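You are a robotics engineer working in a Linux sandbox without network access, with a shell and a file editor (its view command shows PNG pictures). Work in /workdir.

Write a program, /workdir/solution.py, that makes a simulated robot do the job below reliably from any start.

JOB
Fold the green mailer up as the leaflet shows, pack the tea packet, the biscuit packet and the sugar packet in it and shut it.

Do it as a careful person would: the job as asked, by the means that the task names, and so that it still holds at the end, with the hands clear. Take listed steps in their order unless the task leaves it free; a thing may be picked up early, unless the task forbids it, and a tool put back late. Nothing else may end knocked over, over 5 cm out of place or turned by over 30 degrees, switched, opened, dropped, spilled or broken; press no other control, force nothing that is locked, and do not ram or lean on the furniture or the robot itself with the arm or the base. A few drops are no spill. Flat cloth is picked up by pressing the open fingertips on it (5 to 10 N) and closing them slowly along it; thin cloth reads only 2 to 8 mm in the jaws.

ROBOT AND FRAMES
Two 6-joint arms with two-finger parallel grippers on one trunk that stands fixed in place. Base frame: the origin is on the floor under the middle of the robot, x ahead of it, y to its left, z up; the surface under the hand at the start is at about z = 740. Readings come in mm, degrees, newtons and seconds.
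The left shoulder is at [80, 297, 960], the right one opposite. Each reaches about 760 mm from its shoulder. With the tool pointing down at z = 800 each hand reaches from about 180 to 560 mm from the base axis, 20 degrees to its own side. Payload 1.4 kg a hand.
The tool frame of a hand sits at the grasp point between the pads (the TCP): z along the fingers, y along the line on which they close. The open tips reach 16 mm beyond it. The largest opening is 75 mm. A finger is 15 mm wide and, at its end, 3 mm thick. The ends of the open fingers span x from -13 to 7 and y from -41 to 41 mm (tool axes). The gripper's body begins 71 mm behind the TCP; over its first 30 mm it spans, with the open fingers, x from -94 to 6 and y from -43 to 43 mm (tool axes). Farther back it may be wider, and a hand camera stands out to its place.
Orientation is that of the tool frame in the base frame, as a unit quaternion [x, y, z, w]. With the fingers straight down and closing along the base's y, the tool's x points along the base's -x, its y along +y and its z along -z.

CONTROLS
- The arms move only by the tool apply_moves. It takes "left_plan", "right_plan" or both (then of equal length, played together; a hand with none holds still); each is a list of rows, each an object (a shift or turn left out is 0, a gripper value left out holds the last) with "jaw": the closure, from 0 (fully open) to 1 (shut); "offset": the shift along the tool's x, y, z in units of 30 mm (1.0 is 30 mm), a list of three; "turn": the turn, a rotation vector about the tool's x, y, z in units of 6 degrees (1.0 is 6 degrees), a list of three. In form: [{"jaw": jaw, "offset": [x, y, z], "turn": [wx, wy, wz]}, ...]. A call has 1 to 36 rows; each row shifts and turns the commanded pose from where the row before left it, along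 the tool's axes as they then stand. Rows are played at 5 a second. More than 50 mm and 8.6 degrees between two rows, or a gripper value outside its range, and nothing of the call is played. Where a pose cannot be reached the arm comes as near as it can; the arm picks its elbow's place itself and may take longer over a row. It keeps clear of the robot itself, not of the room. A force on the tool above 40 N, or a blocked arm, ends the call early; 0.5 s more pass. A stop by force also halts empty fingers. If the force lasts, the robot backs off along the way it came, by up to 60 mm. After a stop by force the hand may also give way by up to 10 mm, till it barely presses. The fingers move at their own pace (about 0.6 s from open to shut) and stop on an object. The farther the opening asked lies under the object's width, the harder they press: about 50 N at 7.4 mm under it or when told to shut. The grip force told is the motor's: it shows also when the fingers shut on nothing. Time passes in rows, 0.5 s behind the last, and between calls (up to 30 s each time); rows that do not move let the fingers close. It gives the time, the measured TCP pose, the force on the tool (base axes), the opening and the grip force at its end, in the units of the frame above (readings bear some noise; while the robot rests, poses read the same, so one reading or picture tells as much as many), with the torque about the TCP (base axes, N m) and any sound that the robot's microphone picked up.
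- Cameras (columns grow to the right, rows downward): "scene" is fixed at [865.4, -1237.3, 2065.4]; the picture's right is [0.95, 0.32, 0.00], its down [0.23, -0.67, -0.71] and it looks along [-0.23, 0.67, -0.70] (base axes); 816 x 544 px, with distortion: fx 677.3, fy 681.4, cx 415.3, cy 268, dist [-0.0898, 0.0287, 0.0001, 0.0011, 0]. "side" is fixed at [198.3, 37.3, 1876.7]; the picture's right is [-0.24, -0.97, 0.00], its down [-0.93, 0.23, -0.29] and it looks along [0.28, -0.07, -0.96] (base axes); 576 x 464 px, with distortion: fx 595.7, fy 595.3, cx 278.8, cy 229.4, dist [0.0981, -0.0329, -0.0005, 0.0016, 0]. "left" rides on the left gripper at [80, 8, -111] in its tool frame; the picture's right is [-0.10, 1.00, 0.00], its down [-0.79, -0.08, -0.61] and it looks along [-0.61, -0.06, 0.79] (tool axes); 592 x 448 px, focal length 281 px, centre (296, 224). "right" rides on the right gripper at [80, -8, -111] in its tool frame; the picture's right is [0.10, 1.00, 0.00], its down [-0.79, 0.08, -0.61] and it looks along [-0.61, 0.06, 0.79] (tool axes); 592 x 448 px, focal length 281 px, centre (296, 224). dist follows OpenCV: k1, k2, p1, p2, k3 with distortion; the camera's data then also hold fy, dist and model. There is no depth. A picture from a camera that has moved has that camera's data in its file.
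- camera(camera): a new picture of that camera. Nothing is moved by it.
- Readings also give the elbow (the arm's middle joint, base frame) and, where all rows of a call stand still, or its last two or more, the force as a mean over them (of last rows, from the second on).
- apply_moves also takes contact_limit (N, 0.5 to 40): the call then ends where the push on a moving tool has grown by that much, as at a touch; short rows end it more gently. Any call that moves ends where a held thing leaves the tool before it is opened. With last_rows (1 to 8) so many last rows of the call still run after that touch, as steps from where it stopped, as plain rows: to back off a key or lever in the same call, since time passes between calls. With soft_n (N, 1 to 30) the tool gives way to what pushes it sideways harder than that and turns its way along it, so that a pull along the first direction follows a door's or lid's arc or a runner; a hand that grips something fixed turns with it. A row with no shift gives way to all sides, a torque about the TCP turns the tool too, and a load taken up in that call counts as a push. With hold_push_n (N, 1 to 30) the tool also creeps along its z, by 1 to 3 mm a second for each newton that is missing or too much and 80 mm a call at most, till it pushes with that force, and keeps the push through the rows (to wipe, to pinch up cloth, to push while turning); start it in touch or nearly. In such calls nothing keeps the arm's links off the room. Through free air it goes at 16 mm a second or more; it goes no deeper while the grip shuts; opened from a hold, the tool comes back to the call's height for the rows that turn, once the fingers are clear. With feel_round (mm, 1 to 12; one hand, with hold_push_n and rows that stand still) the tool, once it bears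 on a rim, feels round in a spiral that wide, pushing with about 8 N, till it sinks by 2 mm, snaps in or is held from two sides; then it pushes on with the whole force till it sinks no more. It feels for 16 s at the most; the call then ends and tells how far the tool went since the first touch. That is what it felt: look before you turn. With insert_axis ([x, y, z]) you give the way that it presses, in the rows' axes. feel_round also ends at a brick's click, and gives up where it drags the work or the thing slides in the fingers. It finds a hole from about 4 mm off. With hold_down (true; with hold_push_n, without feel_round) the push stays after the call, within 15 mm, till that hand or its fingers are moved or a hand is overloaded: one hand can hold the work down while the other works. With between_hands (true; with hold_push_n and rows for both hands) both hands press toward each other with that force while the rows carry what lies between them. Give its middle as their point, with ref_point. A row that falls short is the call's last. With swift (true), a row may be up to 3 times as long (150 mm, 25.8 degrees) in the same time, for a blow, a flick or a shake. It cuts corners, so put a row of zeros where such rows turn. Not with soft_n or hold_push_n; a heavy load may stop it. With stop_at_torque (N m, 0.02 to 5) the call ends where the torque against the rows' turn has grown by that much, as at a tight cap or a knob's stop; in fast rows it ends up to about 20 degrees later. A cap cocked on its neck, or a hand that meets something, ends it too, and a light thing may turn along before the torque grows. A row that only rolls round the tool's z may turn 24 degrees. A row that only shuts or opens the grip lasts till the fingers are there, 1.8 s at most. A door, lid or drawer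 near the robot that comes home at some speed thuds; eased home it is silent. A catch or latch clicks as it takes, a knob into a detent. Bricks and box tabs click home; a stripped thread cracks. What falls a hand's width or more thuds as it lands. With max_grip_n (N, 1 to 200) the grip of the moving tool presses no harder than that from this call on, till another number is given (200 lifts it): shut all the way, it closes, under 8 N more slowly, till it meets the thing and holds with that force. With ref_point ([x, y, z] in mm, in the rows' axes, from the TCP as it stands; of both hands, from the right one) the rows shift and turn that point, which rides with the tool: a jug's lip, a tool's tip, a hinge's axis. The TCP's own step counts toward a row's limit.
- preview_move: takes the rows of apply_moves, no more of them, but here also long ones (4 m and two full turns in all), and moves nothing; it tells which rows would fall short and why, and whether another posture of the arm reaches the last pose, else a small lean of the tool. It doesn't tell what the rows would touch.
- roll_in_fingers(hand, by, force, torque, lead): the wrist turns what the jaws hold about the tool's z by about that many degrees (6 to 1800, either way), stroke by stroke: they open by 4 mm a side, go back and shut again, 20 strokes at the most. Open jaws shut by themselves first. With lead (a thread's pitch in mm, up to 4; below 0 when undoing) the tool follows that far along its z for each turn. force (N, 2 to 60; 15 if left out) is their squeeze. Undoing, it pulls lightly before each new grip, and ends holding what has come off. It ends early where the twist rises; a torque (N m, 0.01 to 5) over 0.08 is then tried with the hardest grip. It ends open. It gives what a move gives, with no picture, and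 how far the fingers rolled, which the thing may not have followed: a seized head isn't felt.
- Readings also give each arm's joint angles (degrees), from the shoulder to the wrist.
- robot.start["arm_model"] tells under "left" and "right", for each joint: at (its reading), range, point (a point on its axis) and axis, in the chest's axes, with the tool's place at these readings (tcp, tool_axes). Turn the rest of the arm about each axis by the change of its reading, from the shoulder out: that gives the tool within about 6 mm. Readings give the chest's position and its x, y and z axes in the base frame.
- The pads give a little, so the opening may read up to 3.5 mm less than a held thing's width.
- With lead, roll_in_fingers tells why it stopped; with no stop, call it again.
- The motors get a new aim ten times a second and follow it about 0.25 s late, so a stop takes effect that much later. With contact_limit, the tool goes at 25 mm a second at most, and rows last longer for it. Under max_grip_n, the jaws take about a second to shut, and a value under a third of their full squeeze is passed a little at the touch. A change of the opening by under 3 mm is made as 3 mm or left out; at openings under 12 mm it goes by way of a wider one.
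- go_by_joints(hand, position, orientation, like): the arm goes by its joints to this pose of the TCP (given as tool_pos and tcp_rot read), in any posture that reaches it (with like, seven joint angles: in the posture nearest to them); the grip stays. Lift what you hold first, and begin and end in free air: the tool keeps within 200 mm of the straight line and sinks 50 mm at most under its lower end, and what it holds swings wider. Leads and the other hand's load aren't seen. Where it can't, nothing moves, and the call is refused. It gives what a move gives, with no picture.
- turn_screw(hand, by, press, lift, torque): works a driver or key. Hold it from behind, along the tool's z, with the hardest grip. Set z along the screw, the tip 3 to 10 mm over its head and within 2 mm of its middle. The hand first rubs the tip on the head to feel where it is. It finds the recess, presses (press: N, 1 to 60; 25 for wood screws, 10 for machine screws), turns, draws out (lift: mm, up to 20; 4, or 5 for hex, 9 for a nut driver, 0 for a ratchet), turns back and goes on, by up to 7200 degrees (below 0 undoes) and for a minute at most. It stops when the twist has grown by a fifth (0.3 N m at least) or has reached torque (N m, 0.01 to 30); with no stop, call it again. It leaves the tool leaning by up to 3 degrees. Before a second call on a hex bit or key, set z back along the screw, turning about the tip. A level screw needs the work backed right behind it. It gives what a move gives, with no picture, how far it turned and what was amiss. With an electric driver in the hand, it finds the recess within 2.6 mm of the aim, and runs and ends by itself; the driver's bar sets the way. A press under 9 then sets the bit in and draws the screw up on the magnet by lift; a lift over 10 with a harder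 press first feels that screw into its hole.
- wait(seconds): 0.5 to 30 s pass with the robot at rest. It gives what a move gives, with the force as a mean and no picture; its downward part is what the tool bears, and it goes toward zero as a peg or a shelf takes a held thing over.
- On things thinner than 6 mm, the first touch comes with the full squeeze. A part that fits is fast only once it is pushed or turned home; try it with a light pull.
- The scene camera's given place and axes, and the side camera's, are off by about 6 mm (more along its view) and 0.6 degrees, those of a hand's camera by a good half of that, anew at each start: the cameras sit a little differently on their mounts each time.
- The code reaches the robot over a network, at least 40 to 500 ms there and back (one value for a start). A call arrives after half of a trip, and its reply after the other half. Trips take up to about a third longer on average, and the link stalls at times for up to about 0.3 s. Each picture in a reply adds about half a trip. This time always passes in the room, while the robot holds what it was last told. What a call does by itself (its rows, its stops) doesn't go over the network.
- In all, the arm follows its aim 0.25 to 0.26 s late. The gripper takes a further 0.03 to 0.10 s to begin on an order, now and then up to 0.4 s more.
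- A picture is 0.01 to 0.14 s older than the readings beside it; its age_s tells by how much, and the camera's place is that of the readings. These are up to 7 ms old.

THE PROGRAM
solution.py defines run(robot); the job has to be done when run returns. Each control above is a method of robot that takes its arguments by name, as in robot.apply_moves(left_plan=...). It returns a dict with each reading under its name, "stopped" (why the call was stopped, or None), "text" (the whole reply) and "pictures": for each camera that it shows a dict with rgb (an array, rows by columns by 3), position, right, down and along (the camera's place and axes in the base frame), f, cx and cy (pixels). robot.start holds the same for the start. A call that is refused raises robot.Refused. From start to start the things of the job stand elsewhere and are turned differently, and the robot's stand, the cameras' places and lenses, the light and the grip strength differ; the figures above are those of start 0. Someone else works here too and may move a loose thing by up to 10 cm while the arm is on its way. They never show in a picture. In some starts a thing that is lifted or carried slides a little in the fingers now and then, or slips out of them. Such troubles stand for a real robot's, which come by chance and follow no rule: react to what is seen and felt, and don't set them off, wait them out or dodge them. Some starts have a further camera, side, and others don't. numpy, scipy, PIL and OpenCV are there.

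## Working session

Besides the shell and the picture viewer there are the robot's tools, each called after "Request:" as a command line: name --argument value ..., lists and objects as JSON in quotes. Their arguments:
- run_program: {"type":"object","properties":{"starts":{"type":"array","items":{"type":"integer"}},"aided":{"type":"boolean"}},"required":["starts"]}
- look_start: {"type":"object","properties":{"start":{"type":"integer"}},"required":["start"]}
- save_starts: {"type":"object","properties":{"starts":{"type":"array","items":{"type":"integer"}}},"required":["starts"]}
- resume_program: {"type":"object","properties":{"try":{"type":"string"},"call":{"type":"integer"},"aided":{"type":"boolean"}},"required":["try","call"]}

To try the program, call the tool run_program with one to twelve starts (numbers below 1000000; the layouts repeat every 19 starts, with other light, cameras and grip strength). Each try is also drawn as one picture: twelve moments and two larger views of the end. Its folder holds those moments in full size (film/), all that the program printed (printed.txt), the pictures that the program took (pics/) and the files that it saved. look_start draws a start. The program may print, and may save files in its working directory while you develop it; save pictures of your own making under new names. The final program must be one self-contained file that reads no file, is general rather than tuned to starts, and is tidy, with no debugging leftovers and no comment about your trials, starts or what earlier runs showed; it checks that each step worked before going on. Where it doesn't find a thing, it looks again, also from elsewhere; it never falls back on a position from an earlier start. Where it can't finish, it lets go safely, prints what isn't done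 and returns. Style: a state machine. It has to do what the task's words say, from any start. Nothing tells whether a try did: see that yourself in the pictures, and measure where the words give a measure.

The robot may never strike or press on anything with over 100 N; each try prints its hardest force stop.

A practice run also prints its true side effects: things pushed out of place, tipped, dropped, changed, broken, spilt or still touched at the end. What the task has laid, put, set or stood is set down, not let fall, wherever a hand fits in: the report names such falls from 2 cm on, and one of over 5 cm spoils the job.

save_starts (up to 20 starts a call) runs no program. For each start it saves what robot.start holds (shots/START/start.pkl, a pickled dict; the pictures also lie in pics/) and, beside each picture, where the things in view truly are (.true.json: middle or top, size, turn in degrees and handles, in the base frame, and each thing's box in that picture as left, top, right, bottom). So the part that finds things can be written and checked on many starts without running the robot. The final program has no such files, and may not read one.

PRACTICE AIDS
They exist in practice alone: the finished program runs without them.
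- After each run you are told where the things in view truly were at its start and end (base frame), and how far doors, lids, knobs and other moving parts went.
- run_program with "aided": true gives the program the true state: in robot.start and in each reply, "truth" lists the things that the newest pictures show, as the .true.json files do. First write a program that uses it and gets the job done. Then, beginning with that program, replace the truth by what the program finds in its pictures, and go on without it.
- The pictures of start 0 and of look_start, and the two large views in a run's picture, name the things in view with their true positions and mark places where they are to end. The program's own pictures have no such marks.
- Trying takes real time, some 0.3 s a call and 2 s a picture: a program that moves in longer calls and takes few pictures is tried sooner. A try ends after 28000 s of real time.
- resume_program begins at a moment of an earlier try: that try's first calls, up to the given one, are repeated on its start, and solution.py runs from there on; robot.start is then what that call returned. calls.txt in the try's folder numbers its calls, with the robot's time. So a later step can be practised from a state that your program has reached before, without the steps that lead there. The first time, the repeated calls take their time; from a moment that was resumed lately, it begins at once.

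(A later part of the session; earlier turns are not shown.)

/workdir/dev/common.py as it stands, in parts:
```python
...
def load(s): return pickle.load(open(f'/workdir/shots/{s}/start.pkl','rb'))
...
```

```bash
cd /workdir; cat dev/steps.py
```

```text
from bot import *
from model import frames
L,R='left','right'; H=(L,R)
OTHER={L:R,R:L}; NONE=np.zeros(3)
ROOM=Frame([0,0,740],rz(-90))
def up(p,dz): return np.array(p,float)+[0,0,dz]
def on(panel,xyz,**angles):
    Rm,t=frames(angles)[panel]; return Rm@np.array(xyz,float)+t,Rm
def go(b,h,way,**kw): return b.move(**{h:way},**kw)
def tip(b,h,pad=0,box=None): a=b.arm[h]; return (box or b.box).of(h,a.here(a.goal.force),pad)
def raised(a,dz): return a._replace(p=a.p+[0,0,dz],force=NONE)
def rise(b,hs,z=130,w=None):
    ways={}
    for h in ([hs] if isinstance(hs,str) else hs):
        g=b.arm[h].goal; dz=max(0,z-b.box.of(h,g)[2]); ways[h]=[raised(g,0),raised(g,dz)._replace(w=g.w if w is None else w)]
    b.move(**ways,step=40)
def press(b,h,xyz,o,force,w=0,pad=0,above=40):
    box=b.box; A=lambda p,f=0:box.aim(h,p,o,w,(0,0,-f),pad); xyz=up(xyz,clearance(o,w,pad))
    go(b,h,A(up(xyz,above)),step=40,turn=8)
    go(b,h,[A(up(xyz,6)),A(up(xyz,-2))],step=12)
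    go(b,h,A(xyz,force),tag='press')
def pry(b,h,edge,radius,angle=70,push=14,o=(10,0,-90),w=40):
    box=b.box; A=lambda p,f=NONE:box.aim(h,p,o,w,f,-1); x,y=edge; z=clearance(o,w,-1)
    go(b,h,A((x+10,y,30)),step=40,turn=8)
    go(b,h,[A((x+10,y,z+6)),A((x+10,y,z-3))],step=12)
    go(b,h,A((x+10,y,z),(0,0,-3))); z=tip(b,h,-1,box)[2]
    g=OTHER[h]; hold=b.arm[g].goal
    go(b,h,[A((x,y,z),(-2,0,-3))],step=5)
    b.move(**{h:A((x,y,z),(-push,0,-3)),g:hold._replace(force=hold.force+A(NONE,(push*.4,0,0)).force)}); x=tip(b,h,-1,box)[0]
    go(b,h,[A((x-radius*(1-cs(a)),y,z+radius*sn(a)),(-push*cs(a)-sn(a),0,cs(a)-push*sn(a))) for a in np.arange(3,angle+1,5)],step=5,tag='pry')
    b.move(**{h:[raised(b.arm[h].goal,0),A((x+5,y,radius+20))],g:hold},tag='off')
def grasps(h,c,yaw,w):
    out=[]
    for flip in (0,180):
        for t in range(-45,46,5):
            Rm=rz(yaw+flip)@ry(t)@np.diag([1.,-1,-1]); z=740+2+clearance(ry(t)@np.diag([1.,-1,-1]))
            a=Aim(np.array([*c[:2],z])-Rm@TIP,Rm,w,NONE); m=min(ik(h,a.p+[0,0,dz],a.R)[1] for dz in (0,90))
            out.append((min(m,15)-abs(t)*.2,a))
    return max(out,key=lambda x:x[0])
def lean(h,a,margin=14):
    t=a.p+a.R@TIP; axis=np.cross(unit([t[0]-60,t[1]-300*SIDE[h],0]),[0,0,1])
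    for d in range(0,46,3):
        Rm=rotv(axis*np.radians(d))@a.R
        if ik(h,t-Rm@TIP,Rm)[1]>margin: break
    return a._replace(p=t-Rm@TIP,R=Rm)
def shut(b,h,w,force=200):
    go(b,h,b.arm[h].goal._replace(w=w),opts={'max_grip_n':force})
    for _ in range(4):
        w0=b.arm[h].w; b.wait(.5)
        if abs(b.arm[h].w-w0)<.5: break
    return b.arm[h].w
def park(b,name,spot):
    c,yaw,size=b.mem[name]; h=L if c[1]>0 else R; m,a=grasps(h,c,yaw,min(75,size[1]+24)); print('grasp',m)
    go(b,h,raised(a,90),step=40,turn=8); go(b,h,[raised(a,20),a],tag='down',hold=1)
    print(shut(b,h,size[1]-10,25)); a=b.arm[h].goal
    t=max((Aim(np.array([*spot,a.p[2]])+rz(d)@np.r_[(a.p-c)[:2],0],rz(d)@a.R,a.w,NONE) for d in (-yaw,180-yaw)),key=lambda t:ik(h,t.p,t.R)[1])
    go(b,h,[raised(a,25),raised(t,25),raised(t,10),t],step=35,turn=8,tag='set'); shut(b,h,75); go(b,h,raised(t._replace(w=75),120),step=40); print(b.mem[name])
def heading(box): return np.degrees(np.arctan2(box.B[1,0],box.B[0,0]))
def drag(b,centre,yaw,force=9):
    c0,B0=b.box.c,b.box.B; turn=np.clip((yaw-heading(b.box)+180)%360-180,-60,60)
    m0=c0+B0@[0,40,0]; m1=np.array([*centre,740.])+rz(yaw)@[0,40,0]
    def A(h,u,z,f=0):
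        fr=Frame(m0+(m1-m0)*u,rz(-90)); d=turn*(u-.5); m=-SIDE[h]
        return fr.aim(h,(105*cs(d),105*m*sn(d),z+2),(30,-50,-45),0,(0,0,-f))
    b.move(**{h:A(h,0,60) for h in H},step=40,turn=8)
    b.move(**{h:[A(h,0,10),A(h,0,1)] for h in H},step=12)
    def way(h):
        out=[A(h,0,3,force)]
        for u in np.linspace(0,1,9)[1:]:
            a=A(h,u,3,force); v=a.p-A(h,u-.05,3).p; out.append(a._replace(force=a.force+.6*force*v/max(np.linalg.norm(v),.5)))
        return out
    b.move(**{h:way(h) for h in H},step=12,tag='drag',hold=1); rise(b,H,60); b.angles()
def against(b,h,panel,xy,ang,o,force,w=0,pad=0,gap=0,side=0,box=None):
    p,Rm=on(panel,(*xy,3*side),**ang); n=Rm[:,2]*(1-2*side)
    return (box or b.box).aim(h,p-n*(clearance(o,w,pad,n)+gap),o,w,n*force,pad)
def mixo(a,c,u): u=np.clip(u,0,1); return tuple(np.array(a,float)*(1-u)+np.array(c,float)*u)
def world(b,h,tilt,az,roll):
    m=-SIDE[h]; return rz(-m*(heading(b.box)+90))@tool(tilt,az,roll)
def flipped(box,al):
    Rm=rx(-al); piv=np.array([0,59,1.5]); return Frame(box.c+box.B@(piv-Rm@piv),box.B@Rm)
def ear_up(b):
    hold=world(b,L,20,-20,-20)
    b.move(left=b.box.aim(L,(55,-92,60),hold),right=b.box.aim(R,(154,-92,60),(10,0,-90),40),step=40,turn=8)
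    press(b,L,(55,-92,3),hold,22)
    pry(b,R,(144,-92),54)
    rise(b,L,40); b.save('e')
FORK=(62,-70,-90)
def enter(b,x):
    o=FORK; w=60; box=b.box; z=clearance(o,w,-1); A=lambda p,f=NONE:box.aim(R,p,o,w,f,-1)
    go(b,R,[A((140,-140,60)),A((140,-138,z+8))],step=35,turn=8)
    go(b,R,A((140,-136,z-3),(0,0,-2)),step=6); z=tip(b,R,-1,box)[2]+2
    go(b,R,A((140,-136,z)))
    go(b,R,A((128,-116,z)),step=6,tag='under')
    go(b,R,A((x,-118,z+1),(-3,0,0)),step=8,tag='in')
def flip(b):
    press(b,L,(30,104,3),(50,45,-60),15); enter(b,100); box=b.box; w=60
    def S(al,f,y=-100,w=w,x=100,o=FORK):
        fr=flipped(box,al); n=box.B.T@fr.B[:,2]; p=box.B.T@(fr.c+fr.B@[x,y,0]-box.c)
        return box.aim(R,p-n*clearance(o,w,-1,n),o,w,n*f,-1)
    go(b,R,[S(5,1,-116),S(15,2,-108),S(25,2.5)]+[S(a,2.7) for a in (40,55,70,85,100,110,117)],step=14,tag='flip')
    b.wait(8); b.angles()
    go(b,R,[S(a,f) for a,f in ((105,1),(90,0),(75,0),(60,0),(48,0))],step=15,tag='ease')
    def T(al,w,y=-100):
        o=mixo(FORK,(45,-75,-90),al/55); fr=flipped(box,al); p=box.B.T@(fr.c+fr.B@[70,y,1.5]-box.c); p[2]=max(p[2],clearance(o,w)+8)
        return box.aim(R,p,o,w)
    go(b,R,[S(48,0,x=70),T(56,60,-95)],step=12,tag='fork'); go(b,R,T(56,25,-95),hold=2)
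    g=b.arm[L].goal; go(b,L,[raised(g,0),box.aim(L,(120,130,50),(50,40,-60)),box.aim(L,(230,130,100),(45,20,-70))],tag='away')
    go(b,R,[T(a,25) for a in (45,30,15,5)],step=12,tag='topple')
    go(b,R,T(5,25,-145),tag='out'); b.save('t')
def back(b):
    box=b.box; o=(55,-85,-90); push=world(b,L,58,1,-138); A=lambda p:box.aim(R,p,o)
    b.move(right=[box.aim(R,(75,-135,65),(48,-75,-90),25),A((20,-60,50))],left=box.aim(L,(195,150,80),world(b,L,55,-8,-125)),step=40,turn=8)
    press(b,R,(0,-31,3),o,13,above=25); box=b.box
    def S(t,f,x=55):
        a=against(b,L,'lid',(x,143),{'back':t,'lid':min(0,(142-t)*1.8)},world(b,L,np.interp(t,(90,150),(58,48)),1,-138),0,box=box)
        return a._replace(force=against(b,L,'back',(x,120),{'back':t},push,f,box=box).force)
    go(b,L,[box.aim(L,(130,142,66),push),S(42,0,75),S(45,0)],step=15,tag='behind')
    for ts in ((55,70,85),(100,115),(130,140),(150,158),(164,170)): go(b,L,[S(t,np.interp(t,(45,130,142,170),(0,5.5,6,10))) for t in ts],step=10,tag='sweep'); b.pic('scene',f'b{ts[-1]}')
    b.wait(15); b.angles()
    go(b,L,[S(t,f) for t,f in ((155,6),(140,3.5),(120,1.5),(100,0),(80,0))],step=15,tag='ease')
    go(b,L,[box.aim(L,(175,115,95),push),box.aim(L,(225,50,110),(35,0,-60))],tag='off')
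    g=b.arm[R].goal; go(b,R,[raised(g,0),A((60,-100,60))]); b.save('k')
def front(b):
    press(b,L,(15,0,3),(25,-10,10),19,above=90); enter(b,92); box=b.box; w=60
    S=lambda t,f,x,y=-111,o=FORK,w=w:against(b,R,'front',(x,y),{'front':t},o,f,w,-1,box=box)
    go(b,R,[S(t,min(5,t/4),90,min(-111,-118+t/4)) for t in (10,20,30,45,60,75,88)],step=10,tag='sweep')
    o=(50,-75,-90); go(b,R,[S(t,0,90) for t in (70,50,30)],step=15,tag='ease')
    P=lambda y,w:b.box.aim(R,on('front',(92,y,1.5),front=40)[0],(50,-86,-90),w)
    go(b,R,P(-105,50),step=12,tag='fork'); print(shut(b,R,0,25)); b.angles(); shut(b,R,44)
    go(b,R,[P(-150,44),S(28,0,60,-150,o,44)],step=15,tag='out'); go(b,R,S(28,0,45,-145,o,0),hold=2)
    rise(b,L,30); press(b,L,(15,24,3),(35,-12,0),14,above=20); b.save('f1')
def sweep(b,h,ways,tag='sweep',step=12,share=.8):
    g=OTHER[h]; hold=b.arm[g].goal; base=hold.force*[0,0,1]
    for way in ways:
        f=way[-1].force*[1,1,0]; p0=b.arm[h].goal; n=max(1,int(sum(np.ceil(np.linalg.norm(y.p-x.p)/step) for x,y in zip([p0]+way,way)))); f0=b.arm[g].goal.force
        b.move(**{h:way,g:[hold._replace(force=f0+(base-share*f-f0)*(k+1)/n) for k in range(n)]},step=step,tag=tag)
def front2(b,o=(55,-75,-90)):
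    box=b.box; S=lambda t,f,y=-119:against(b,R,'front',(15,y),{'front':t},o,f,box=box)
    sweep(b,R,[[S(t,np.clip((t-38)/10.5,0,7.5)+max(0,t-146)/5) for t in ts] for ts in ((32,45,60),(75,90),(105,120),(132,146),(152,))])
    b.pic('scene','s140'); b.wait(25); b.angles()
    sweep(b,R,[[S(t,f) for t,f in ((130,3),(110,1),(90,0),(72,0))]],step=15,tag='back')
    go(b,R,box.aim(R,(60,-110,130),(40,-60,-90)),tag='off'); rise(b,L,120); b.save('f2')
def wall_aim(box,h,x,angle,r=52,w=30,force=NONE,lift=0,tilt=0,lean=None):
    p,Rm=on('front',(x,-59-r,1.5),front=angle)
    return box.aim(h,up(p,lift),rx(90-(angle if lean is None else lean))@tool(tilt,0,0),w,force)
def slide(b,centre,yaw,h=R,x=35):
    box=b.box; t=b.ang.get('front',87); A=lambda fr,**k:wall_aim(fr,h,x,t,lean=90,r=47,**k)
    g=OTHER[h]; go(b,g,ROOM.aim(g,(290,330,190),(15,0,-60)),step=40,turn=8)
    go(b,h,A(box,w=44,lift=70),step=40,turn=8); go(b,h,A(box,w=44),step=15,tag='straddle',hold=1)
    print(shut(b,h,0,20)); d=(yaw-heading(box)+180)%360-180; c=np.array([*centre,740.])
    go(b,h,[A(Frame(box.c+(c-box.c)*u,rz(d*u)@box.B),w=0) for u in np.linspace(0,1,7)[1:]],step=10,turn=4,tag='slide',hold=2)
    shut(b,h,30); rise(b,h,130); b.angles()
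EARS={'fear':((0,(45,-45,-120)),(30,(45,-30,-120)),(60,(45,-15,-120))),'bear':((0,(48,-12,-85)),(30,(50,-12,-90)),(60,(55,-15,-90)),(90,(60,-30,-90)),(120,(65,-30,-90)))}
def tween(table,t): return tuple(np.interp(t,[k for k,_ in table],[v[i] for _,v in table]) for i in range(3))
def ear(b,h,name,top=135,wait=5):
    box=b.box; s=-1 if name=='fear' else 1; wall={'fear':'front','bear':'back'}[name]; t0=b.ang.get(wall,85); e0=min(0,b.ang.get(name+h[0].upper(),0))
    def S(t,f,gap=0,x=131,lean=None):
        a=against(b,h,name+'R',(x,s*81),{wall:np.interp(t,(10,75),(t0,93)),name+'R':t},tween(EARS[name],t),f,gap=gap,box=box)
        return a._replace(force=a.force-[0,0,f*np.interp(t,(70,130),(0,.9))])
    a=S(e0,0,10); far=S(e0,0,10,165)
    go(b,h,[box.aim(h,(170,s*20 if s>0 else -75,95),EARS[name][0][1]),raised(far,30),far],step=30,turn=8); b.settle(h,3)
    go(b,h,a,tag='behind'); b.settle(h)
    sweep(b,h,[[S(t,.3+t/42) for t in ts] for ts in ((0,15,30,45),(60,75,90),(105,120,top))],step=10)
    b.pic('scene',name+h); b.wait(wait); b.angles()
    sweep(b,h,[[S(t,f) for t,f in ((120,1.5),(105,.5),(85,0),(65,0))]+[S(65,0,20)]],step=15,tag='ease')
    go(b,h,box.aim(h,(165,s*25,95),tween(EARS[name],70)),step=30,tag='up')
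def ears(b,h):
    g=OTHER[h]; go(b,h,b.box.aim(h,(170,-80,130),EARS['fear'][0][1]),step=40,turn=8)
    press(b,g,(20,0,3),(20,0,0),20,above=110)
    ear(b,h,'fear'); ear(b,h,'bear'); rise(b,g,130); b.save('ears'+h[0])
def leaning(tilt,back): return rx(back)@tool(tilt,0,-90)
def wall_pose(c1,beta): return dict(outerR=c1,topR=beta/2,innerR=beta/2)
ROLL=((38,15,55,64,0),(52,20,52,64,1),(66,25,45,64,1.5),(80,33,38,64,2),(90,45,30,64,2.5),(90,65,20,64,3),(90,85,16,64,3.5),(90,105,14,64,4),(90,120,11,54,4),(90,135,7,42,4),(90,150,2,31,4),(90,165,0,20,4),(90,178,0,11,4))
def roll_aim(b,h,c1,beta,tilt,w,f,box,gap=0,y=-12,r=45,down=.4):
    a=against(b,h,'innerR',(173+r,y),wall_pose(c1,beta),leaning(tilt,np.interp(beta,(45,85,135,165),(18,25,25,18))),f,w,1,gap,box=box)
    if f and beta<=60: a=a._replace(force=a.force-[0,0,f*down])
    if beta>60: a=a._replace(force=box.aim(h,NONE,(0,0,0),force=(-np.interp(beta,(60,105,135,178),(2.5,2,3,4)),0,-np.interp(beta,(60,90,135,178),(2,4,4.5,3)))).force)
    return a

RAISE=((0,22,50,.5),(8,28,48,1),(22,32,45,1.2),(38,36,42,1.2),(52,40,40,1.5),(66,44,36,2),(80,47,33,2),(90,50,30,2.5))
def pry_side(b,h,w=36):
    box=b.box; o=(10,0,-90); A=lambda p,f=NONE:box.aim(h,p,o,w,f,-1); x,y=245,0; z=clearance(o,w,-1)
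    go(b,h,A((x+12,y,40)),step=40,turn=8)
    go(b,h,[A((x+12,y,z+6)),A((x+12,y,z-3))],step=12)
    go(b,h,A((x+12,y,z),(0,0,-3))); b.mem['floor']=tip(b,h,-1,box)[2]-z; z+=b.mem['floor']
    go(b,h,[A((x,y,z),(-2,0,-3))],step=5)
    sweep(b,h,[[A((x,y,z),(-9,0,-3))]],tag='edge'); d=tip(b,h,-1,box)-[x,y,0]; d[1]=0
    def E(beta,n,t):
        p,Rm=on('innerR',(245,y,0),**wall_pose(0,beta)); return box.aim(h,p+d,(np.interp(beta,(20,70),(10,-5)),0,-90),w,-n*Rm[:,0]+t*Rm[:,2],-1)
    sweep(b,h,[[E(t,9,1.5+t/50) for t in ts] for ts in ((3,7,12,18,24,30),(37,44,51),(58,65,72))],step=8,tag='pry'); b.wait(2)
    sweep(b,h,[[E(t,n,0) for t,n in ((60,5),(45,3),(30,1),(25,0))]+[A((268,y,45))]],step=15,tag='free')
def raise_side(b,h,w=36):
    box=b.box; y=0; o=(50,0,-90); z=clearance(o,w,-1)+b.mem['floor']+3; A=lambda x,dz=0:box.aim(h,(x,y,z+dz),o,w,pad=-1)
    go(b,h,[A(268,20),A(260)],step=25,turn=8); b.settle(h); go(b,h,A(226),step=10,tag='under')
    S=lambda c1,beta,tilt,f:against(b,h,'innerR',(221,y),wall_pose(c1,beta),leaning(tilt,np.interp(c1,(8,60),(0,15))),f,w,-1,box=box)
    sweep(b,h,[[S(*k) for k in RAISE[i:j]] for i,j in ((0,3),(3,6),(6,8))],step=9)
    b.pic('scene','up'+h); b.wait(4); b.angles()
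    sweep(b,h,[[S(*k) for k in ((70,38,36,0),(50,26,42,0),(38,15,48,0))]],step=15,tag='ease')
    a=b.arm[h].goal; go(b,h,[a._replace(p=a.p-45*a.R[:,2]),box.aim(h,(250,-12,100),leaning(55,18),64,pad=1)],tag='off')
def roll_side(b,h):
    box=b.box; S=lambda k,**kw:roll_aim(b,h,*k,box,**kw); a=S(ROLL[0])
    go(b,h,[box.aim(h,(228,-12,80),leaning(55,18),64,pad=1),a],step=25,tag='behind')
    for i,j in ((1,4),(4,6),(6,8),(8,10),(10,12),(12,13)):
        sweep(b,h,[[S(k) for k in ROLL[i:j]]],step=7); b.pic('scene',f'roll{j}{h[0]}')
    print(shut(b,h,0,30)); b.angles()
def gather(b,h,force=10):
    box=b.box; A=lambda y,z,roll,f=NONE:box.aim(h,(72,y,z),(60,-5,roll),70,f)
    go(b,h,[box.aim(h,(130,-15,140),(45,-15,0),70),A(0,95,8)],step=35,turn=8); go(b,h,A(-3,80,8),step=12); b.settle(h)
    for s in (1,-1):
        go(b,h,[A(-3*s,80,8*s),A(-3*s,68,8*s),A(-3*s,69,8*s,(0,0,-force))],step=8,tag='on ear'); go(b,h,A(4*s,68,8*s,(0,1.5*s,-force)),step=3,hold=2,tag='draw')
        if s>0: go(b,h,[A(4,69,8),A(4,82,8)],tag='off')
    b.pic('scene','gather')
```

```bash
cd /workdir; cat dev/model.py dev/geo.py dev/plan.py dev/dry.py dev/d.py dev/kin.py dev/out.sh dev/mont.py
```

```text
import numpy as np, cv2
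from kin import *
TABLE=740.0; CARD=3.0
def _panels():
    def full(half): return half+[(-x,y) for x,y in half[::-1]]
    P={'base':(None,None,None,full([(93.3,-59),(93.3,59)])),
       'front':('base',(0,-59),(-1,0),full([(90,-131),(90,-59)])),
       'back':('base',(0,59),(1,0),full([(90,59),(90,132)])),
       'lid':('back',(0,132),(1,0),full([(82,132),(82,246.5)])),
       'tuck':('lid',(0,246.5),(1,0),full([(77,246.5),(77,294),(75.5,301.5),(71,308),(64.5,312.5),(57,314)]))}
    for s,n in ((1,'R'),(-1,'L')):
        def m(pts): return [(s*x,y) for x,y in pts][::s]
        ax=(0,-s)
        P['outer'+n]=('base',(s*93.3,0),ax,m([(93.3,-60),(166.5,-60),(166.5,60),(93.3,60)]))
        P['top'+n]=('outer'+n,(s*166.5,0),ax,m([(166.5,-56),(173,-56),(173,56),(166.5,56)]))
        P['inner'+n]=('top'+n,(s*173,0),ax,m([(173,-56),(245,-53.5),(245,53.5),(173,56)]))
        P['fear'+n]=('front',(s*90,0),ax,m([(90,-129),(119.5,-128),(144,-114.5),(144,-68),(139,-63),(90,-62.5)]))
        P['bear'+n]=('back',(s*90,0),ax,m([(90,62.5),(139,63),(144,68),(144,114.5),(119.5,128),(90,129)]))
        P['wing'+n]=('lid',(s*82,0),ax,m([(82,135),(92,137),(101,140.5),(112,146.5),(122,154),(131,163.5),(146,183),(146,217.5),(82,240)]))
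    return P
PANELS=_panels()
def frames(angles):
    F={'base':(np.eye(3),np.zeros(3))}
    for n,(par,piv,ax,_) in PANELS.items():
        if par:
            R0,t0=F[par]; a=angles.get(n,0.0)
            if a==0: F[n]=(R0,t0); continue
            R=cv2.Rodrigues(np.radians(a)*np.array([*ax,0.]))[0]; c=np.array([*piv,CARD/2])
            F[n]=(R0@R,R0@(c-R@c)+t0)
    return F
def proj(cam,P):
    P=np.asarray(P,float); d=P-np.asarray(cam['position'])
    x=d@np.asarray(cam['right']);y=d@np.asarray(cam['down']);z=np.maximum(d@np.asarray(cam['along']),1e-3)
    x=x/z;y=y/z
    if cam.get('dist') is not None:
        k1,k2,p1,p2,k3=cam['dist']; r2=np.minimum(x*x+y*y,1.0); g=1+k1*r2+k2*r2*r2+k3*r2**3
        x,y=x*g+2*p1*x*y+p2*(r2+2*x*x), y*g+p1*(r2+2*y*y)+2*p2*x*y
    return np.stack([cam['f']*x+cam['cx'],cam.get('fy',cam['f'])*y+cam['cy']],-1)
def inside(poly,pts,margin=0.0):
    poly=np.asarray(poly,float); e=np.roll(poly,-1,0)-poly; n=np.stack([e[:,1],-e[:,0]],1)/np.linalg.norm(e,axis=1)[:,None]
    return ((pts@n.T-(poly*n).sum(1))<margin).all(-1)
def outline(step=4.0):
    pts,nor,own=[],[],[]
    for n,(_,_,_,poly) in PANELS.items():
        poly=np.array(poly,float)
        for a,b in zip(poly,np.roll(poly,-1,0)):
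            L=np.linalg.norm(b-a); k=max(1,int(L/step)); out=np.array([b[1]-a[1],a[0]-b[0]])/L
            for u in (np.arange(k)+.5)/k: pts.append(a+(b-a)*u); nor.append(out); own.append(n)
    pts,nor,own=np.array(pts),np.array(nor),np.array(own)
    cover=lambda d:np.any([inside(p[3],pts+d*nor) for p in PANELS.values()],0)
    return pts,nor,own,~cover(0.4),~cover(0.4)&~cover(2)&~cover(5)
def sample(img,uv): return cv2.remap(img,uv[...,0].astype(np.float32),uv[...,1].astype(np.float32),cv2.INTER_LINEAR,borderMode=cv2.BORDER_REPLICATE)
PTS,NOR,OWN,CUT,FREE=outline()
def fit_flat(cam,c,B,reach=(14,8,4,3,2,2),prior=(30,30,30,.1,.1,.2)):
    im=cv2.GaussianBlur(cam['rgb'].astype(np.float32),(0,0),0.7); G=im[...,1]-im[...,0]; S=im.sum(2)+30; h,w=G.shape
    P=np.c_[PTS[FREE],np.full(FREE.sum(),CARD)]; N=np.c_[NOR[FREE],np.zeros(FREE.sum())]
    x=np.zeros(6); W=lambda x,P:(P@rotv(x[3:]).T+x[:3])@B.T+c
    for r in reach:
        uv=proj(cam,W(x,P)); t=proj(cam,W(x,P+np.cross([0,0,1],N)))-uv; n=np.stack([t[:,1],-t[:,0]],1); n/=np.linalg.norm(n,axis=1)[:,None]+1e-9
        n*=np.sign(((proj(cam,W(x,P+N))-uv)*n).sum(1))[:,None]
        s=np.arange(-r-3,r+3.01,.5); L=uv[:,None]+s[None,:,None]*n[:,None]
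        g=sample(G,L); b=sample(S,L); d=(g[:,4:-8]-g[:,8:-4]); 
        ok=(g[:,:-12]/b[:,:-12]>0.07)&(g[:,12:]/b[:,12:]<0.04)&(b[:,12:]>0.9*b[:,:-12])
        k=np.argmax(d*ok,1).clip(1,d.shape[1]-2); i=np.arange(len(k)); good=ok[i,k]&(uv>3).all(1)&(uv<[w-4,h-4]).all(1)
        den=d[i,k-1]-2*d[i,k]+d[i,k+1]; off=s[6:-6][k]+.5*np.clip(.5*(d[i,k-1]-d[i,k+1])/np.minimum(den,-1e-6),-1,1)
        T=uv+off[:,None]*n
        for _ in range(3):
            u0=proj(cam,W(x,P)); e=((u0-T)*n).sum(1)
            J=np.stack([((proj(cam,W(x+np.eye(6)[j]*st,P))-u0)*n).sum(1)/st for j,st in enumerate([.1]*3+[1e-3]*3)],1)
            wt=good/(1+(e/(r/4))**2)/0.7**2; Pr=np.diag(1/np.array(prior,float)**2)
            x=x-np.linalg.solve(J.T@(J*wt[:,None])+Pr,J.T@(wt*e)+Pr@x)
    return c+B@x[:3],B@rotv(x[3:]),int((good&(abs(e)<1.2)).sum()),float(np.median(abs(e[good]))) if good.any() else 9,x
import numpy as np, cv2
from scipy.spatial import cKDTree, ConvexHull
from kin import *
from model import PANELS, frames, CARD
from PIL import Image, ImageDraw
# hand as convex pieces in tool frame
SEC=[(16,-4.5,6.5,2),(-11,-28,6.5,6.5),(-32,-48,6.5,14),(-52,-92,6.5,22),(-62,-92,6.5,22)]
def boxv(x,y,z): return np.array([[a,b,c] for a in x for b in y for c in z],float)
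def cyl(c,ax,r,h0,h1):
    ax=np.array(ax,float); u=np.cross(ax,[.3,.5,.8]); u/=np.linalg.norm(u); v=np.cross(ax,u)
    return np.array([np.array(c)+ax*h+r*(u*np.cos(t)+v*np.sin(t)) for h in (h0,h1) for t in np.arange(12)*np.pi/6])
def pieces(hand,w):
    out=[]
    for s in (1,-1):
        for i,(a,b) in enumerate(zip(SEC,SEC[1:])):
            out.append((f'f{"+-"[s<0]}{i}',np.vstack([boxv((q[1],q[2]),(s*w/2,s*(w/2+q[3])),(q[0],)) for q in (a,b)])))
    out.append(('body',boxv((-94,6),(-45,45),(-60,-101))))
    out.append(('motor',cyl((-44,0,0),(0,0,1),30,-195,-101)))
    y=8*SIDE[hand]; A=ry(-37.6)
    out.append(('cam',boxv((-21,21),(-21,21),(-23,2))@A.T+[80,y,-111]))
    out.append(('stalk',boxv((-15,85),(y-10,y+10),(-140,-125))))
    return out
_c={}
def cloud(hand,w,step=3.0):
    k=(hand,round(w),step)
    if k not in _c:
        P=[];N=[]
        for n,v in pieces(hand,w):
            st=step if n[0]=='f' else 2.5*step
            for t in ConvexHull(v).simplices:
                a,b,c=v[t]; m=int(max(np.linalg.norm(b-a),np.linalg.norm(c-a),np.linalg.norm(c-b))/st)+1
                p=np.array([a+(b-a)*i/m+(c-a)*j/m for i in range(m+1) for j in range(m+1-i)]); P.append(p); N+=[n]*len(p)
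        P=np.vstack(P); _,i=np.unique(np.round(P/(step/2)),axis=0,return_index=True); _c[k]=(P[i],np.array(N)[i])
    return _c[k]
def arm_pieces(hand,pose):
    q,m=ik(hand,*pose); p,R,pts,B=fk(hand,q,True)
    return [('j5',cyl(pts[3],B[:,0],33,-100,30)),('j4',cyl(pts[2],B[:,1],32,-38,38)),('l4',cyl(pts[2],B[:,2],28,0,74)),('fore',cyl(pts[1],unit(pts[2]-pts[1]),28,0,252))]
def world(hand,pose,w,arm=True):
    P,N=cloud(hand,w); P=P@pose[1].T+pose[0]
    if arm:
        for n,v in arm_pieces(hand,pose):
            v=np.vstack([v[:12]+(v[12:]-v[:12])*u for u in np.linspace(0,1,12)]); P=np.vstack([P,v]); N=np.r_[N,[n]*len(v)]
    return P,N
def hands(pl,wl,pr,wr):
    A,NA=world('left',pl,wl); B,NB=world('right',pr,wr); d,i=cKDTree(A).query(B); k=d.argmin(); return round(d[k],1),str(NA[i[k]]),str(NB[k])
def polydist(poly,p):
    poly=np.asarray(poly,float); e=np.roll(poly,-1,0)-poly; d=p[:,None]-poly[None]
    u=np.clip((d*e).sum(-1)/(e*e).sum(-1),0,1); dist=np.linalg.norm(d-u[...,None]*e,axis=-1).min(1)
    ins=((e[:,0]*d[...,1]-e[:,1]*d[...,0])>=0).all(1); return np.where(ins,-dist,dist)
def card(hand,pose,w,fr,angles,lim=8):
    P,N=world(hand,pose,w); Q=(P-fr[0])@fr[1]; out={}
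    if Q[:,2].min()<lim: out['table']=(round(Q[:,2].min(),1),str(N[Q[:,2].argmin()]))
    for n,(R,t) in frames(angles).items():
        L=(Q-t)@R; dz=np.abs(L[:,2]-CARD/2)-CARD/2; m=dz<lim
        if not m.any(): continue
        dp=polydist(PANELS[n][3],L[m,:2]); d=np.where((dp<0)|(dz[m]<0),np.maximum(dp,dz[m]),np.hypot(dp,dz[m])); k=d.argmin()
        if d[k]<lim: out[n]=(round(d[k],1),str(N[m][k]))
    return out
def draw(fr,angles,hs,views=((200,25),(270,5),(180,89)),size=440,span=520,centre=(0,0,70)):
    polys=[]
    for n,(R,t) in frames(angles).items():
        v=np.c_[np.array(PANELS[n][3],float),np.full(len(PANELS[n][3]),1.5)]; polys.append(((v@R.T+t)@fr[1].T+fr[0],(70,170,100),True))
    for hand,pose,w in hs:
        for n,v in [(n,v@pose[1].T+pose[0]) for n,v in pieces(hand,w)]+arm_pieces(hand,pose):
            for t in ConvexHull(v).simplices: polys.append((v[t],(200,120,110) if hand=='left' else (110,130,210),False))
    W=Image.new('RGB',(size*len(views),size),'white'); c=fr[0]+fr[1]@np.array(centre,float)
    for i,(az,el) in enumerate(views):
        e=rz(az)@ry(-el)@[1,0,0]; r=rz(az)@[0,1,0]; u=np.cross(e,r); Z=np.full((size,size),-1e9); I=np.full((size,size,3),245,np.uint8); yy,xx=np.mgrid[:size,:size]
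        for v,col,edge in polys:
            s=np.stack([(v-c)@r,-(v-c)@u,(v-c)@e],1)*size/span+[size/2,size/2,0]; n=np.cross(s[1]-s[0],s[2]-s[0]); n/=np.linalg.norm(n)+1e-9
            x0,y0=np.clip(s[:,:2].min(0).astype(int)-1,0,size); x1,y1=np.clip(s[:,:2].max(0).astype(int)+2,0,size)
            if x1<=x0 or y1<=y0: continue
            m=np.zeros((y1-y0,x1-x0),np.uint8); pp=np.round(s[:,:2]-[x0,y0]).astype(np.int32); cv2.fillConvexPoly(m,pp,1)
            if edge: cv2.polylines(m,[pp],True,2)
            z=np.clip(s[0,2]-(n[0]*(xx[y0:y1,x0:x1]-s[0,0])+n[1]*(yy[y0:y1,x0:x1]-s[0,1]))/(n[2] if abs(n[2])>1e-3 else 1e-3),s[:,2].min(),s[:,2].max())
            k=(m>0)&(z>Z[y0:y1,x0:x1]); Z[y0:y1,x0:x1][k]=z[k]; I[y0:y1,x0:x1][k]=np.array(col)*(.55+.45*abs(n@unit([.4,-.5,.75]))); I[y0:y1,x0:x1][k&(m==2)]=20
        W.paste(Image.fromarray(I),(size*i,0))
    return W
def stack(ims,out='/workdir/tmp/a.png',cols=1):
    w,h=ims[0].size; W=Image.new('RGB',(w*cols,h*((len(ims)+cols-1)//cols)))
    for i,im in enumerate(ims): W.paste(im,(i%cols*w,i//cols*h))
    W.save(out)
import numpy as np, itertools
from scipy.ndimage import distance_transform_edt
from bot import *
import geo
from geo import draw,stack
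from model import PANELS,frames,CARD,inside
BOX=Frame([412,15,740],rz(-90))
def place(x,y,yaw): BOX.c=np.array([x,y,740.]); BOX.B=rz(yaw)
G0=np.array([-330,-300,-12.]); GS=3.0; GN=(220,220,110)
def grid(angles,ignore=(),hand='right'):
    if hand=='left': angles=mirror(angles); ignore=mirror({k:0 for k in ignore})
    occ=np.ones(GN,bool)
    for n,(R,t) in frames(angles).items():
        if n in ignore: continue
        poly=np.array(PANELS[n][3],float); lo,hi=poly.min(0),poly.max(0)
        p=np.stack(np.meshgrid(np.arange(lo[0],hi[0]+.1,2),np.arange(lo[1],hi[1]+.1,2)),-1).reshape(-1,2); p=p[inside(poly,p,.1)]
        i=np.round((np.c_[p,np.full(len(p),1.5)]@R.T+t-G0)/GS).astype(int); i=i[((i>=0)&(i<GN)).all(1)]; occ[tuple(i.T)]=False
    return (distance_transform_edt(occ)*GS-2).astype(np.float32)
def sparse(hand,w):
    P,N=geo.cloud(hand,w); d=np.linalg.norm(P[:,[0,2]]-TIP[[0,2]],axis=1); out=[]
    for lo,hi,st in ((0,35,3.5),(35,999,8)):
        Q=P[(d>=lo)&(d<hi)]; _,i=np.unique(np.round(Q/st),axis=0,return_index=True); out.append(Q[i])
    return np.vstack(out)
def mirror(angles): return {(k[:-1]+{'L':'R','R':'L'}[k[-1]] if k[-1] in 'LR' else k):v for k,v in angles.items()}
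def aim(hand,f,o):
    w=f.get('w',0); pad=f.get('pad',0); p=np.array(f['xyz'],float)
    if 'n' in f: p=p-np.array(f['n'])*clearance(o,w,pad,f['n'])
    return BOX.aim(hand,p,o,w,pad=pad)
def pushing(panel,xy,ang,side=0,**kw):
    R,t=frames(ang)[panel]; key=panel
    return dict(xyz=R@[*xy,3*side]+t,n=R[:,2]*(1-2*side),ang=ang,ignore=(panel,)+kw.pop('ignore',()),push=(panel,),sign=1-2*side,**kw)
def score(hand,f,O):
    """f: xyz,w,pad,ang,ignore,other(Aim),free(mm from tip that may touch). Returns slack per orientation and its parts."""
    box=BOX; w=f.get('w',0); P=sparse(hand,w); D=grid(f.get('ang',{}),f.get('ignore',()),hand); m=-SIDE[hand]; pad=f.get('pad',0)
    d=np.linalg.norm(P[:,[0,2]]-TIP[[0,2]],axis=1); use=d>f.get('free',16)
    if pad: use|=(P[:,1]*m*pad<0)&f.get('other_finger',True); d=np.where(P[:,1]*m*pad<0,np.maximum(d,40),d) if f.get('other_finger',True) else d
    near=P[(d<90)&(d>12)]; nw=1/np.clip(d[(d<90)&(d>12)]/60,.25,1); FR=frames(f.get('ang',{}))
    P=P[use]; wt=1/np.clip(d[use]/60,.25,1); oth='left' if hand=='right' else 'right'
    tree=geo.cKDTree(geo.world(oth,f['other'][:2],f['other'].w)[0]) if f.get('other') is not None else None
    out=np.full((len(O),5),-99.); Q=np.zeros((len(O),6))
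    for i,o in enumerate(O):
        a=aim(hand,f,o); q,mg=ik(hand,a.p,a.R); out[i,0]=mg; Q[i]=q
        if mg<2: continue
        W=P@a.R.T+a.p; L=(W-box.c)@box.B; out[i,1]=(L[:,2]*wt).min()
        if out[i,1]<-2: continue
        g=np.clip(np.round((L-G0)/GS).astype(int),0,np.array(GN)-1); out[i,2]=(D[tuple(g.T)]*wt).min()
        for n in f.get('push',()):
            R,t=FR[n]; K=((near@a.R.T+a.p-box.c)@box.B*[m,1,1]-t)@R; k=inside(PANELS[n][3],K[:,:2],1.0)
            if k.any(): out[i,2]=min(out[i,2],((1.5+f.get('sign',1)*(1.5-K[k,2])-1.0)*nw[k]).min())
        if out[i,2]<-4: continue
        _,_,pts,B=fk(hand,q,True); ctr=np.array([pts[3],pts[2],(pts[2]+pts[3])/2,pts[3]-35*B[:,0],pts[3]-70*B[:,0]]+[pts[2]+(pts[1]-pts[2])*u for u in (.25,.5)])
        g=np.clip(np.round(((ctr-box.c)@box.B-G0)/GS).astype(int),0,np.array(GN)-1); out[i,2]=min(out[i,2],D[tuple(g.T)].min()-40)
        A=np.vstack([W[::7],ctr]); r=np.r_[np.zeros(len(W[::7])),np.full(len(ctr),38)]
        board=np.maximum(A[:,0]-150,A[:,2]-890)-r; leaf=np.maximum(np.maximum(585+(A[:,2]-740)*.55-A[:,0],A[:,1]+115),A[:,2]-1010)-r
        out[i,3]=min(board.min(),leaf.min(),(A[:,2]-740-r)[-7:].min()); out[i,4]=(tree.query(A,distance_upper_bound=120)[0].clip(0,120)-r).min() if tree else 120
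    slack=np.min([out[:,0]*.8,out[:,1]*1.2,out[:,2],out[:,3]*.5,(out[:,4]-25)*.5],0)
    return slack,out,Q
def orients(tilts=range(0,71,10),azs=range(-120,121,15),rolls=range(-180,180,15)):
    return [(t,a,r) for t in tilts for a in (azs if t else [0]) for r in rolls]
def search(hand,F,O=None,cap=14,smooth=.04,top=1):
    O=O or orients(); S=[]
    for f in F:
        Of=f.get('O',O); s,out,Q=score(hand,f,Of); k=np.argsort(-s)[:700]; k=k[s[k]>min(-3,s.max()-2)]
        S.append(([Of[i] for i in k],s[k],out[k],Q[k],Rot.from_matrix([tool(*Of[i]) for i in k]).as_quat()))
    cost=lambda s:np.maximum(cap-s,0)**2/cap-.01*np.minimum(s,30)
    C=cost(S[0][1]); back=[]
    for a,b in zip(S,S[1:]):
        d=2*np.degrees(np.arccos(np.clip(np.abs(a[4]@b[4].T),0,1))); T=C[:,None]+smooth*d+smooth*d*d/20+100*(np.abs(a[3][:,None]-b[3][None]).max(-1)>60); back.append(T.argmin(0)); C=T.min(0)+cost(b[1])
    res=[]
    for j in np.argsort(C)[:top]:
        idx=[j]
        for bk in back[::-1]: idx.append(bk[idx[-1]])
        idx=idx[::-1]; res.append([s[0][i] for s,i in zip(S,idx)])
        for f,s,i in zip(F,S,idx): print(np.round(f['xyz']),s[0][i],'slack %.0f'%s[1][i],'joint,table,card,room,other',s[2][i].round(0),'best %.0f'%s[1].max())
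        print()
    return res[0]
def check(hand,F,O):
    for f,o in zip(F,O):
        s,out,Q=score(hand,f,[o]); print(np.round(f['xyz']),o,'slack %.0f'%s[0],out[0].round(0),Q[0].round(0))
def show(hand,F,O,views=((200,25),(270,8)),cols=2,**kw):
    oth='left' if hand=='right' else 'right'; ims=[]
    for f,o in zip(F,O):
        a=aim(hand,f,o); hs=[(hand,a[:2],a.w)]
        if f.get('other') is not None: hs.append((oth,f['other'][:2],f['other'].w))
        ims.append(draw((BOX.c,BOX.B),mirror(f.get('ang',{})) if hand=='left' else f.get('ang',{}),hs,views=views,size=400,**kw))
    stack(ims,cols=cols)

def fixed(hand,F,O,top=3,rows=None):
    S=np.array([score(hand,f,O)[0] for f in F]); m=(S if rows is None else S[rows]).min(0)+.02*S.clip(-5,25).mean(0)
    for k in np.argsort(-m)[:top]: print(O[k],S[:,k].round(0))
    return O[int(np.argmax(m))]
import sys,io,contextlib,pickle
from bot import *
import bot,geo
bot.DRY.append(1)
def coarse(h,a):
    P,N=geo.world(h,(a.p,a.R),round(a.w/15)*15); return P[::5],N[::5]
class Dry(Bot):
    def __init__(s,x,y,yaw,verbose=False):
        class Rb: start=pickle.load(open('/workdir/shots/12/start.pkl','rb'))
        Bot.__init__(s,Rb); s.box=Frame([x,y,740],rz(yaw)); s.raw=''; s.verbose=verbose; s.log=[]; s.r={'stopped':None}; s.snaps=[]
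    def save(s,n): pass
    def pic(s,*a): pass
    def wait(s,t=0): pass
    def angles(s): pass
    def check(s,rows,paths,tag):
        res=dict(joint=99,board=99,leaf=99,hands=99,dp=0); n=len(next(iter(rows.values())))
        for k in sorted(set(list(range(0,n,3))+[n-1])):
            cur={h:rows[h][k] if h in rows else s.arm[h].sent for h in SIDE}; W={h:coarse(h,cur[h]) for h in SIDE}
            for h in rows:
                P=W[h][0]; res['joint']=min(res['joint'],ik(h,cur[h].p,cur[h].R)[1])
                res['board']=min(res['board'],np.maximum(P[:,0]-153,P[:,2]-872).min()); res['leaf']=min(res['leaf'],np.maximum(np.maximum(590+(P[:,2]-740).clip(0)*.55-P[:,0],P[:,1]+115),P[:,2]-1010).min())
            res['hands']=min(res['hands'],geo.cKDTree(W['left'][0]).query(W['right'][0],distance_upper_bound=99)[0].min())
        for k in range(0,max(map(len,paths.values())),2):
            cur={h:paths[h][min(k,len(paths[h])-1)] if h in paths else s.arm[h].goal for h in SIDE}; W={h:coarse(h,cur[h]) for h in SIDE}
            res['hands']=min(res['hands'],geo.cKDTree(W['left'][0]).query(W['right'][0],distance_upper_bound=99)[0].min())
        for h in rows:
            a=s.arm[h]; a.sent=rows[h][-1]; a.q=a.plan(a.goal)[0]; a.w=a.goal.w; a.raw=fk(h,a.q); res['dp']=max(res['dp'],np.linalg.norm(a.sent.p-a.raw[0]))
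            res['joint']=min([res['joint']]+[ik(h,p.p,p.R)[1] for p in paths[h]])
        s.log.append((tag or sys._getframe(2).f_code.co_name+':'+str(sys._getframe(2).f_lineno),res)); s.snaps.append((tag,{h:s.arm[h].goal for h in SIDE}))
        return True
    def worst(s,start=1):
        out=''
        for k in ('joint','board','leaf','hands','dp'):
            i=start+int(np.argmin([r[k]*(-1 if k=='dp' else 1) for _,r in s.log[start:]])); out+=f'{k} {s.log[i][1][k]:.0f}@{i}{s.log[i][0]}  '
        return out
def quiet(f,*a,**k):
    with contextlib.redirect_stdout(io.StringIO()): return f(*a,**k)
import sys; sys.path.insert(0,'/workdir/dev')
from dry import *
import steps
from steps import *
for pl in eval(sys.argv[1]):
    b=Dry(*pl); print(pl); b.ang={'front':87,'back':82,'bearR':-25,'bearL':-25}
    for f in sys.argv[2:]:
        n=len(b.log); quiet(lambda:eval(f,dict(vars(steps),b=b))); print(' ',f,b.worst(max(n,1)))
import numpy as np
from scipy.spatial.transform import Rotation as Rot
SIDE={'left':1,'right':-1}
UPPER,FORE,FORE_OFF,WRIST,TOOL_Z,TOOL_X=264.0,252.3,np.radians(13.75),73.9,166.4,44.0
LO=np.array([-148,-88,2,-88,2,-118.]);HI=np.array([173,118,175,88,178,118.])
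def unit(v): v=np.asarray(v,float); return v/np.linalg.norm(v)
def rotv(v): return Rot.from_rotvec(v).as_matrix()
def rx(d): return rotv([np.radians(d),0,0])
def ry(d): return rotv([0,np.radians(d),0])
def rz(d): return rotv([0,0,np.radians(d)])
def fk(hand,q,links=False):
    s=SIDE[hand]
    A=rz(-s*q[0]); p=np.array([60.,300.*s,960.])+A@[20,0,0]; pts=[p]
    B=A@ry(q[1]); p=p+B@[0,0,UPPER]; pts.append(p)
    B=B@ry(q[2]); p=p+B@[-FORE*np.sin(FORE_OFF),0,FORE*np.cos(FORE_OFF)]; pts.append(p)
    B=B@ry(q[3]); p=p+B@[0,0,WRIST]; pts.append(p)
    R=B@rx(-s*(q[4]-90))@rz(-s*q[5]); p=p+R@[TOOL_X,0,TOOL_Z]
    return (p,R,pts,B) if links else (p,R)
def ik(hand,p,R):
    s=SIDE[hand]
    W=p-R@[TOOL_X,0,TOOL_Z]-[60.,300.*s,960.]
    az=np.arctan2(W[1],W[0]); M=rotv([0,0,-az])@R; z=M[:,2]
    phi=np.arctan2(z[0],z[2])%(2*np.pi); b=-np.arcsin(np.clip(z[1],-1,1))
    N=(rotv([0,phi,0])@rotv([b,0,0])).T@M; roll=np.arctan2(N[1,0],N[0,0])
    r=np.hypot(W[0],W[1])-20-WRIST*np.sin(phi); h=W[2]-WRIST*np.cos(phi)
    c=(r*r+h*h-UPPER**2-FORE**2)/(2*UPPER*FORE)
    e=np.arccos(np.clip(c,-1,1))
    q2=np.arctan2(r,h)-np.arctan2(FORE*np.sin(e),UPPER+FORE*np.cos(e)); q4=e+FORE_OFF
    q=np.degrees([-s*az,q2,q4,phi-q2-q4,np.pi/2-s*b,-s*roll])
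    margin=min((q-LO).min(),(HI-q).min(),np.degrees(e)-15 if c<1 else -15-100*(c-1))
    return q,margin
def q6(r,hand): return np.delete(np.array(r[hand+'_joint angles'],float),2)
def pose(r,hand): return np.array(r[hand+'_tool_pos'],float),Rot.from_quat(r[hand+'_tcp_rot']).as_matrix()
def jac(hand,q,tp=(0,0,0)):
    p,R=fk(hand,q); P=p+R@np.asarray(tp,float); J=np.zeros((6,6))
    for j in range(6):
        d=np.array(q,float); d[j]+=1e-3; p2,R2=fk(hand,d)
        J[:3,j]=(p2+R2@np.asarray(tp,float)-P)/np.radians(1e-3)/1000; J[3:,j]=Rot.from_matrix(R2@R.T).as_rotvec()/np.radians(1e-3)
    return J
#!/bin/bash
cut -c1-${W:-230} $(ls -d /workdir/runs/* | tail -1)/printed.txt | head -${1:-60}
import sys,pickle,glob,os,numpy as np
from PIL import Image,ImageDraw
def mont(run,names,cols=3,out='/workdir/tmp/a.png',sc=1.0):
    ims=[]
    for n in names:
        n,*crop=n.split(':')
        f=f'{run}/{n}.pkl'
        im=Image.fromarray(pickle.load(open(f,'rb'))['pic']['rgb']) if os.path.exists(f) else Image.open(glob.glob(f'{run}/pics/{n}*.png')[0])
        if crop: im=im.crop(tuple(map(int,crop[0].split(','))))
        k=min(592*sc/im.width,448*sc/im.height); im=im.resize((int(im.width*k),int(im.height*k)),Image.BICUBIC)
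        ImageDraw.Draw(im).text((4,4),n,fill=(255,0,0),font_size=16); ims.append(im)
    w,h=int(592*sc),int(448*sc); cols=min(cols,len(ims))
    W=Image.new('RGB',(w*cols,h*((len(ims)+cols-1)//cols)))
    for i,im in enumerate(ims): W.paste(im,(i%cols*w,i//cols*h))
    W.save(out)
if __name__=='__main__':
    run=sys.argv[1]; run=sorted(glob.glob('/workdir/runs/*'))[-1] if run=='.' else glob.glob(f'/workdir/runs/{run}*')[0]
    mont(run,sys.argv[2:],cols=int(os.environ.get('C',3)),sc=float(os.environ.get('S',1)))
```

```bash
cd /workdir; W=260 dev/out.sh 60; ls runs/053_start12 runs/053_start12/film runs/053_start12/pics | head -60; ls shots/12; python3 -c "
import json,glob
f=glob.glob('shots/12/**/*scene*.true.json',recursive=True)[0]
for t in json.load(open(f)): print(json.dumps(t)[:700])
"
```

```text
233 centre l at[83.8 -7.3 43. ] e[-3.3  2.7  5. ] F[ 2.1 -1.4 -1.9] w15 | [403.0, -2.0, 745.0] -89.0 2 front=86 outerR=2 innerL=124 topL=47 bearR=76
234 deep l at[86.6 -2.6 25.7] e[-7.4  4.2  5.7] F[ 0.7 -0.7  5.2] w15 | [412.0, -9.0, 741.0] -95.0 0 topL=51 bearR=75
11.6
238 down 15 l at[89.1 -3.2 14.1] e[-1.1  3.  -1.9] F[-0.1 -1.5 17. ] w9 | [418.0, -5.0, 742.0] -91.0 0 innerL=119 topL=61
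60.7 119.0 90.3
239 down 24 l at[90.7 -5.3 12. ] e[ 0.6  0.8 -4. ] F[-1.3 -0.4 21.7] w9 | [418.0, -5.0, 742.0] -91.0 0 innerL=117 topL=63
63.1 116.7 90.2
240 down 30 l at[91.7 -7.2  7.4] e[ 1.6 -1.1 -8.6] F[-1.8 -0.8 27.2] w9 | [418.0, -5.0, 742.0] -91.0 1 innerL=112 topL=68
68.2 111.8 90.0
241 down 36 l at[92.1 -7.   6.5] e[ 2.  -0.9 -9.5] F[-1.8  0.  35.2] w9 | [418.0, -5.0, 743.0] -91.0 1 innerL=110 topL=70
69.8 110.2 90.0
t: 527.4
left_tool_pos: [399.1, 91.3, 754.8]
left_tcp_rot: [-0.006, 0.972, 0.001, 0.234]
left_force: [0.0, -1.8, 35.2]
left_mean force: [-0.24, -1.69, 35.43]
left_torque: [0.09, 0.74, 0.06]
left_grip_width: 9.2
left_grasp_force: 5.7
left_joint angles: [34.6, 34.4, 0.0, 117.0, 5.9, 105.1, 32.2]
left_elbow: [198.9, 204.2, 1177.9]
right_tool_pos: [389.1, -73.1, 888.0]
right_tcp_rot: [-0.527, 0.677, 0.365, 0.361]
right_force: [0.1, 0.2, -1.2]
right_mean force: [-0.17, 0.17, -1.48]
right_torque: [-0.06, -0.09, -0.02]
right_grip_width: 70.5
right_grasp_force: 0.0
right_joint angles: [17.5, 15.1, 0.0, 125.4, 2.0, 36.5, -39.0]
right_elbow: [145.1, -273.1, 1214.9]
left joints allow a turn about the tool's z of: [160.0, -80.0]
chest position: [-0.4, -0.1, 960.2]
chest axes: [[1.0, 0.0, 0.0005], [0.0, 1.0, 0.0001], [-0.0005, -0.0001, 1.0]]
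['stopped', 'text', 't', 'chest position', 'chest axes', 'truth', 'pictures']
243 squeeze l at[92.1 -7.5  5.8] e[  2.   -1.4 -10.2] F[-0.4 -1.7 35.3] w9 | [418.0, -5.0, 742.0] -91.0 1 
70.0 110.0 89.9
244 easy l at[89.9 -2.7 13.8] e[-0.3  3.5 -2.2] F[-0.6  0.1 10.7] w9 | [418.0, -5.0, 742.0] -91.0 1 
| [418.0, -4.0, 750.0] -91.0 5 innerL=104 outerL=90
runs/053_start12:
calls.txt
film
film.png
pics
printed.txt
r1.pkl
r2.pkl
solution.py

runs/053_start12/film:
00_510s.png
01_510s.png
02_510s.png
03_510s.png
04_510s.png
05_510s.png
06_535s.png
07_535s.png
08_535s.png
09_535s.png
10_535s.png
11_535s.png

runs/053_start12/pics:
290_right.json
290_right.png
295_right.json
295_right.png
pics
start.pkl
"time_s"
"things"
```

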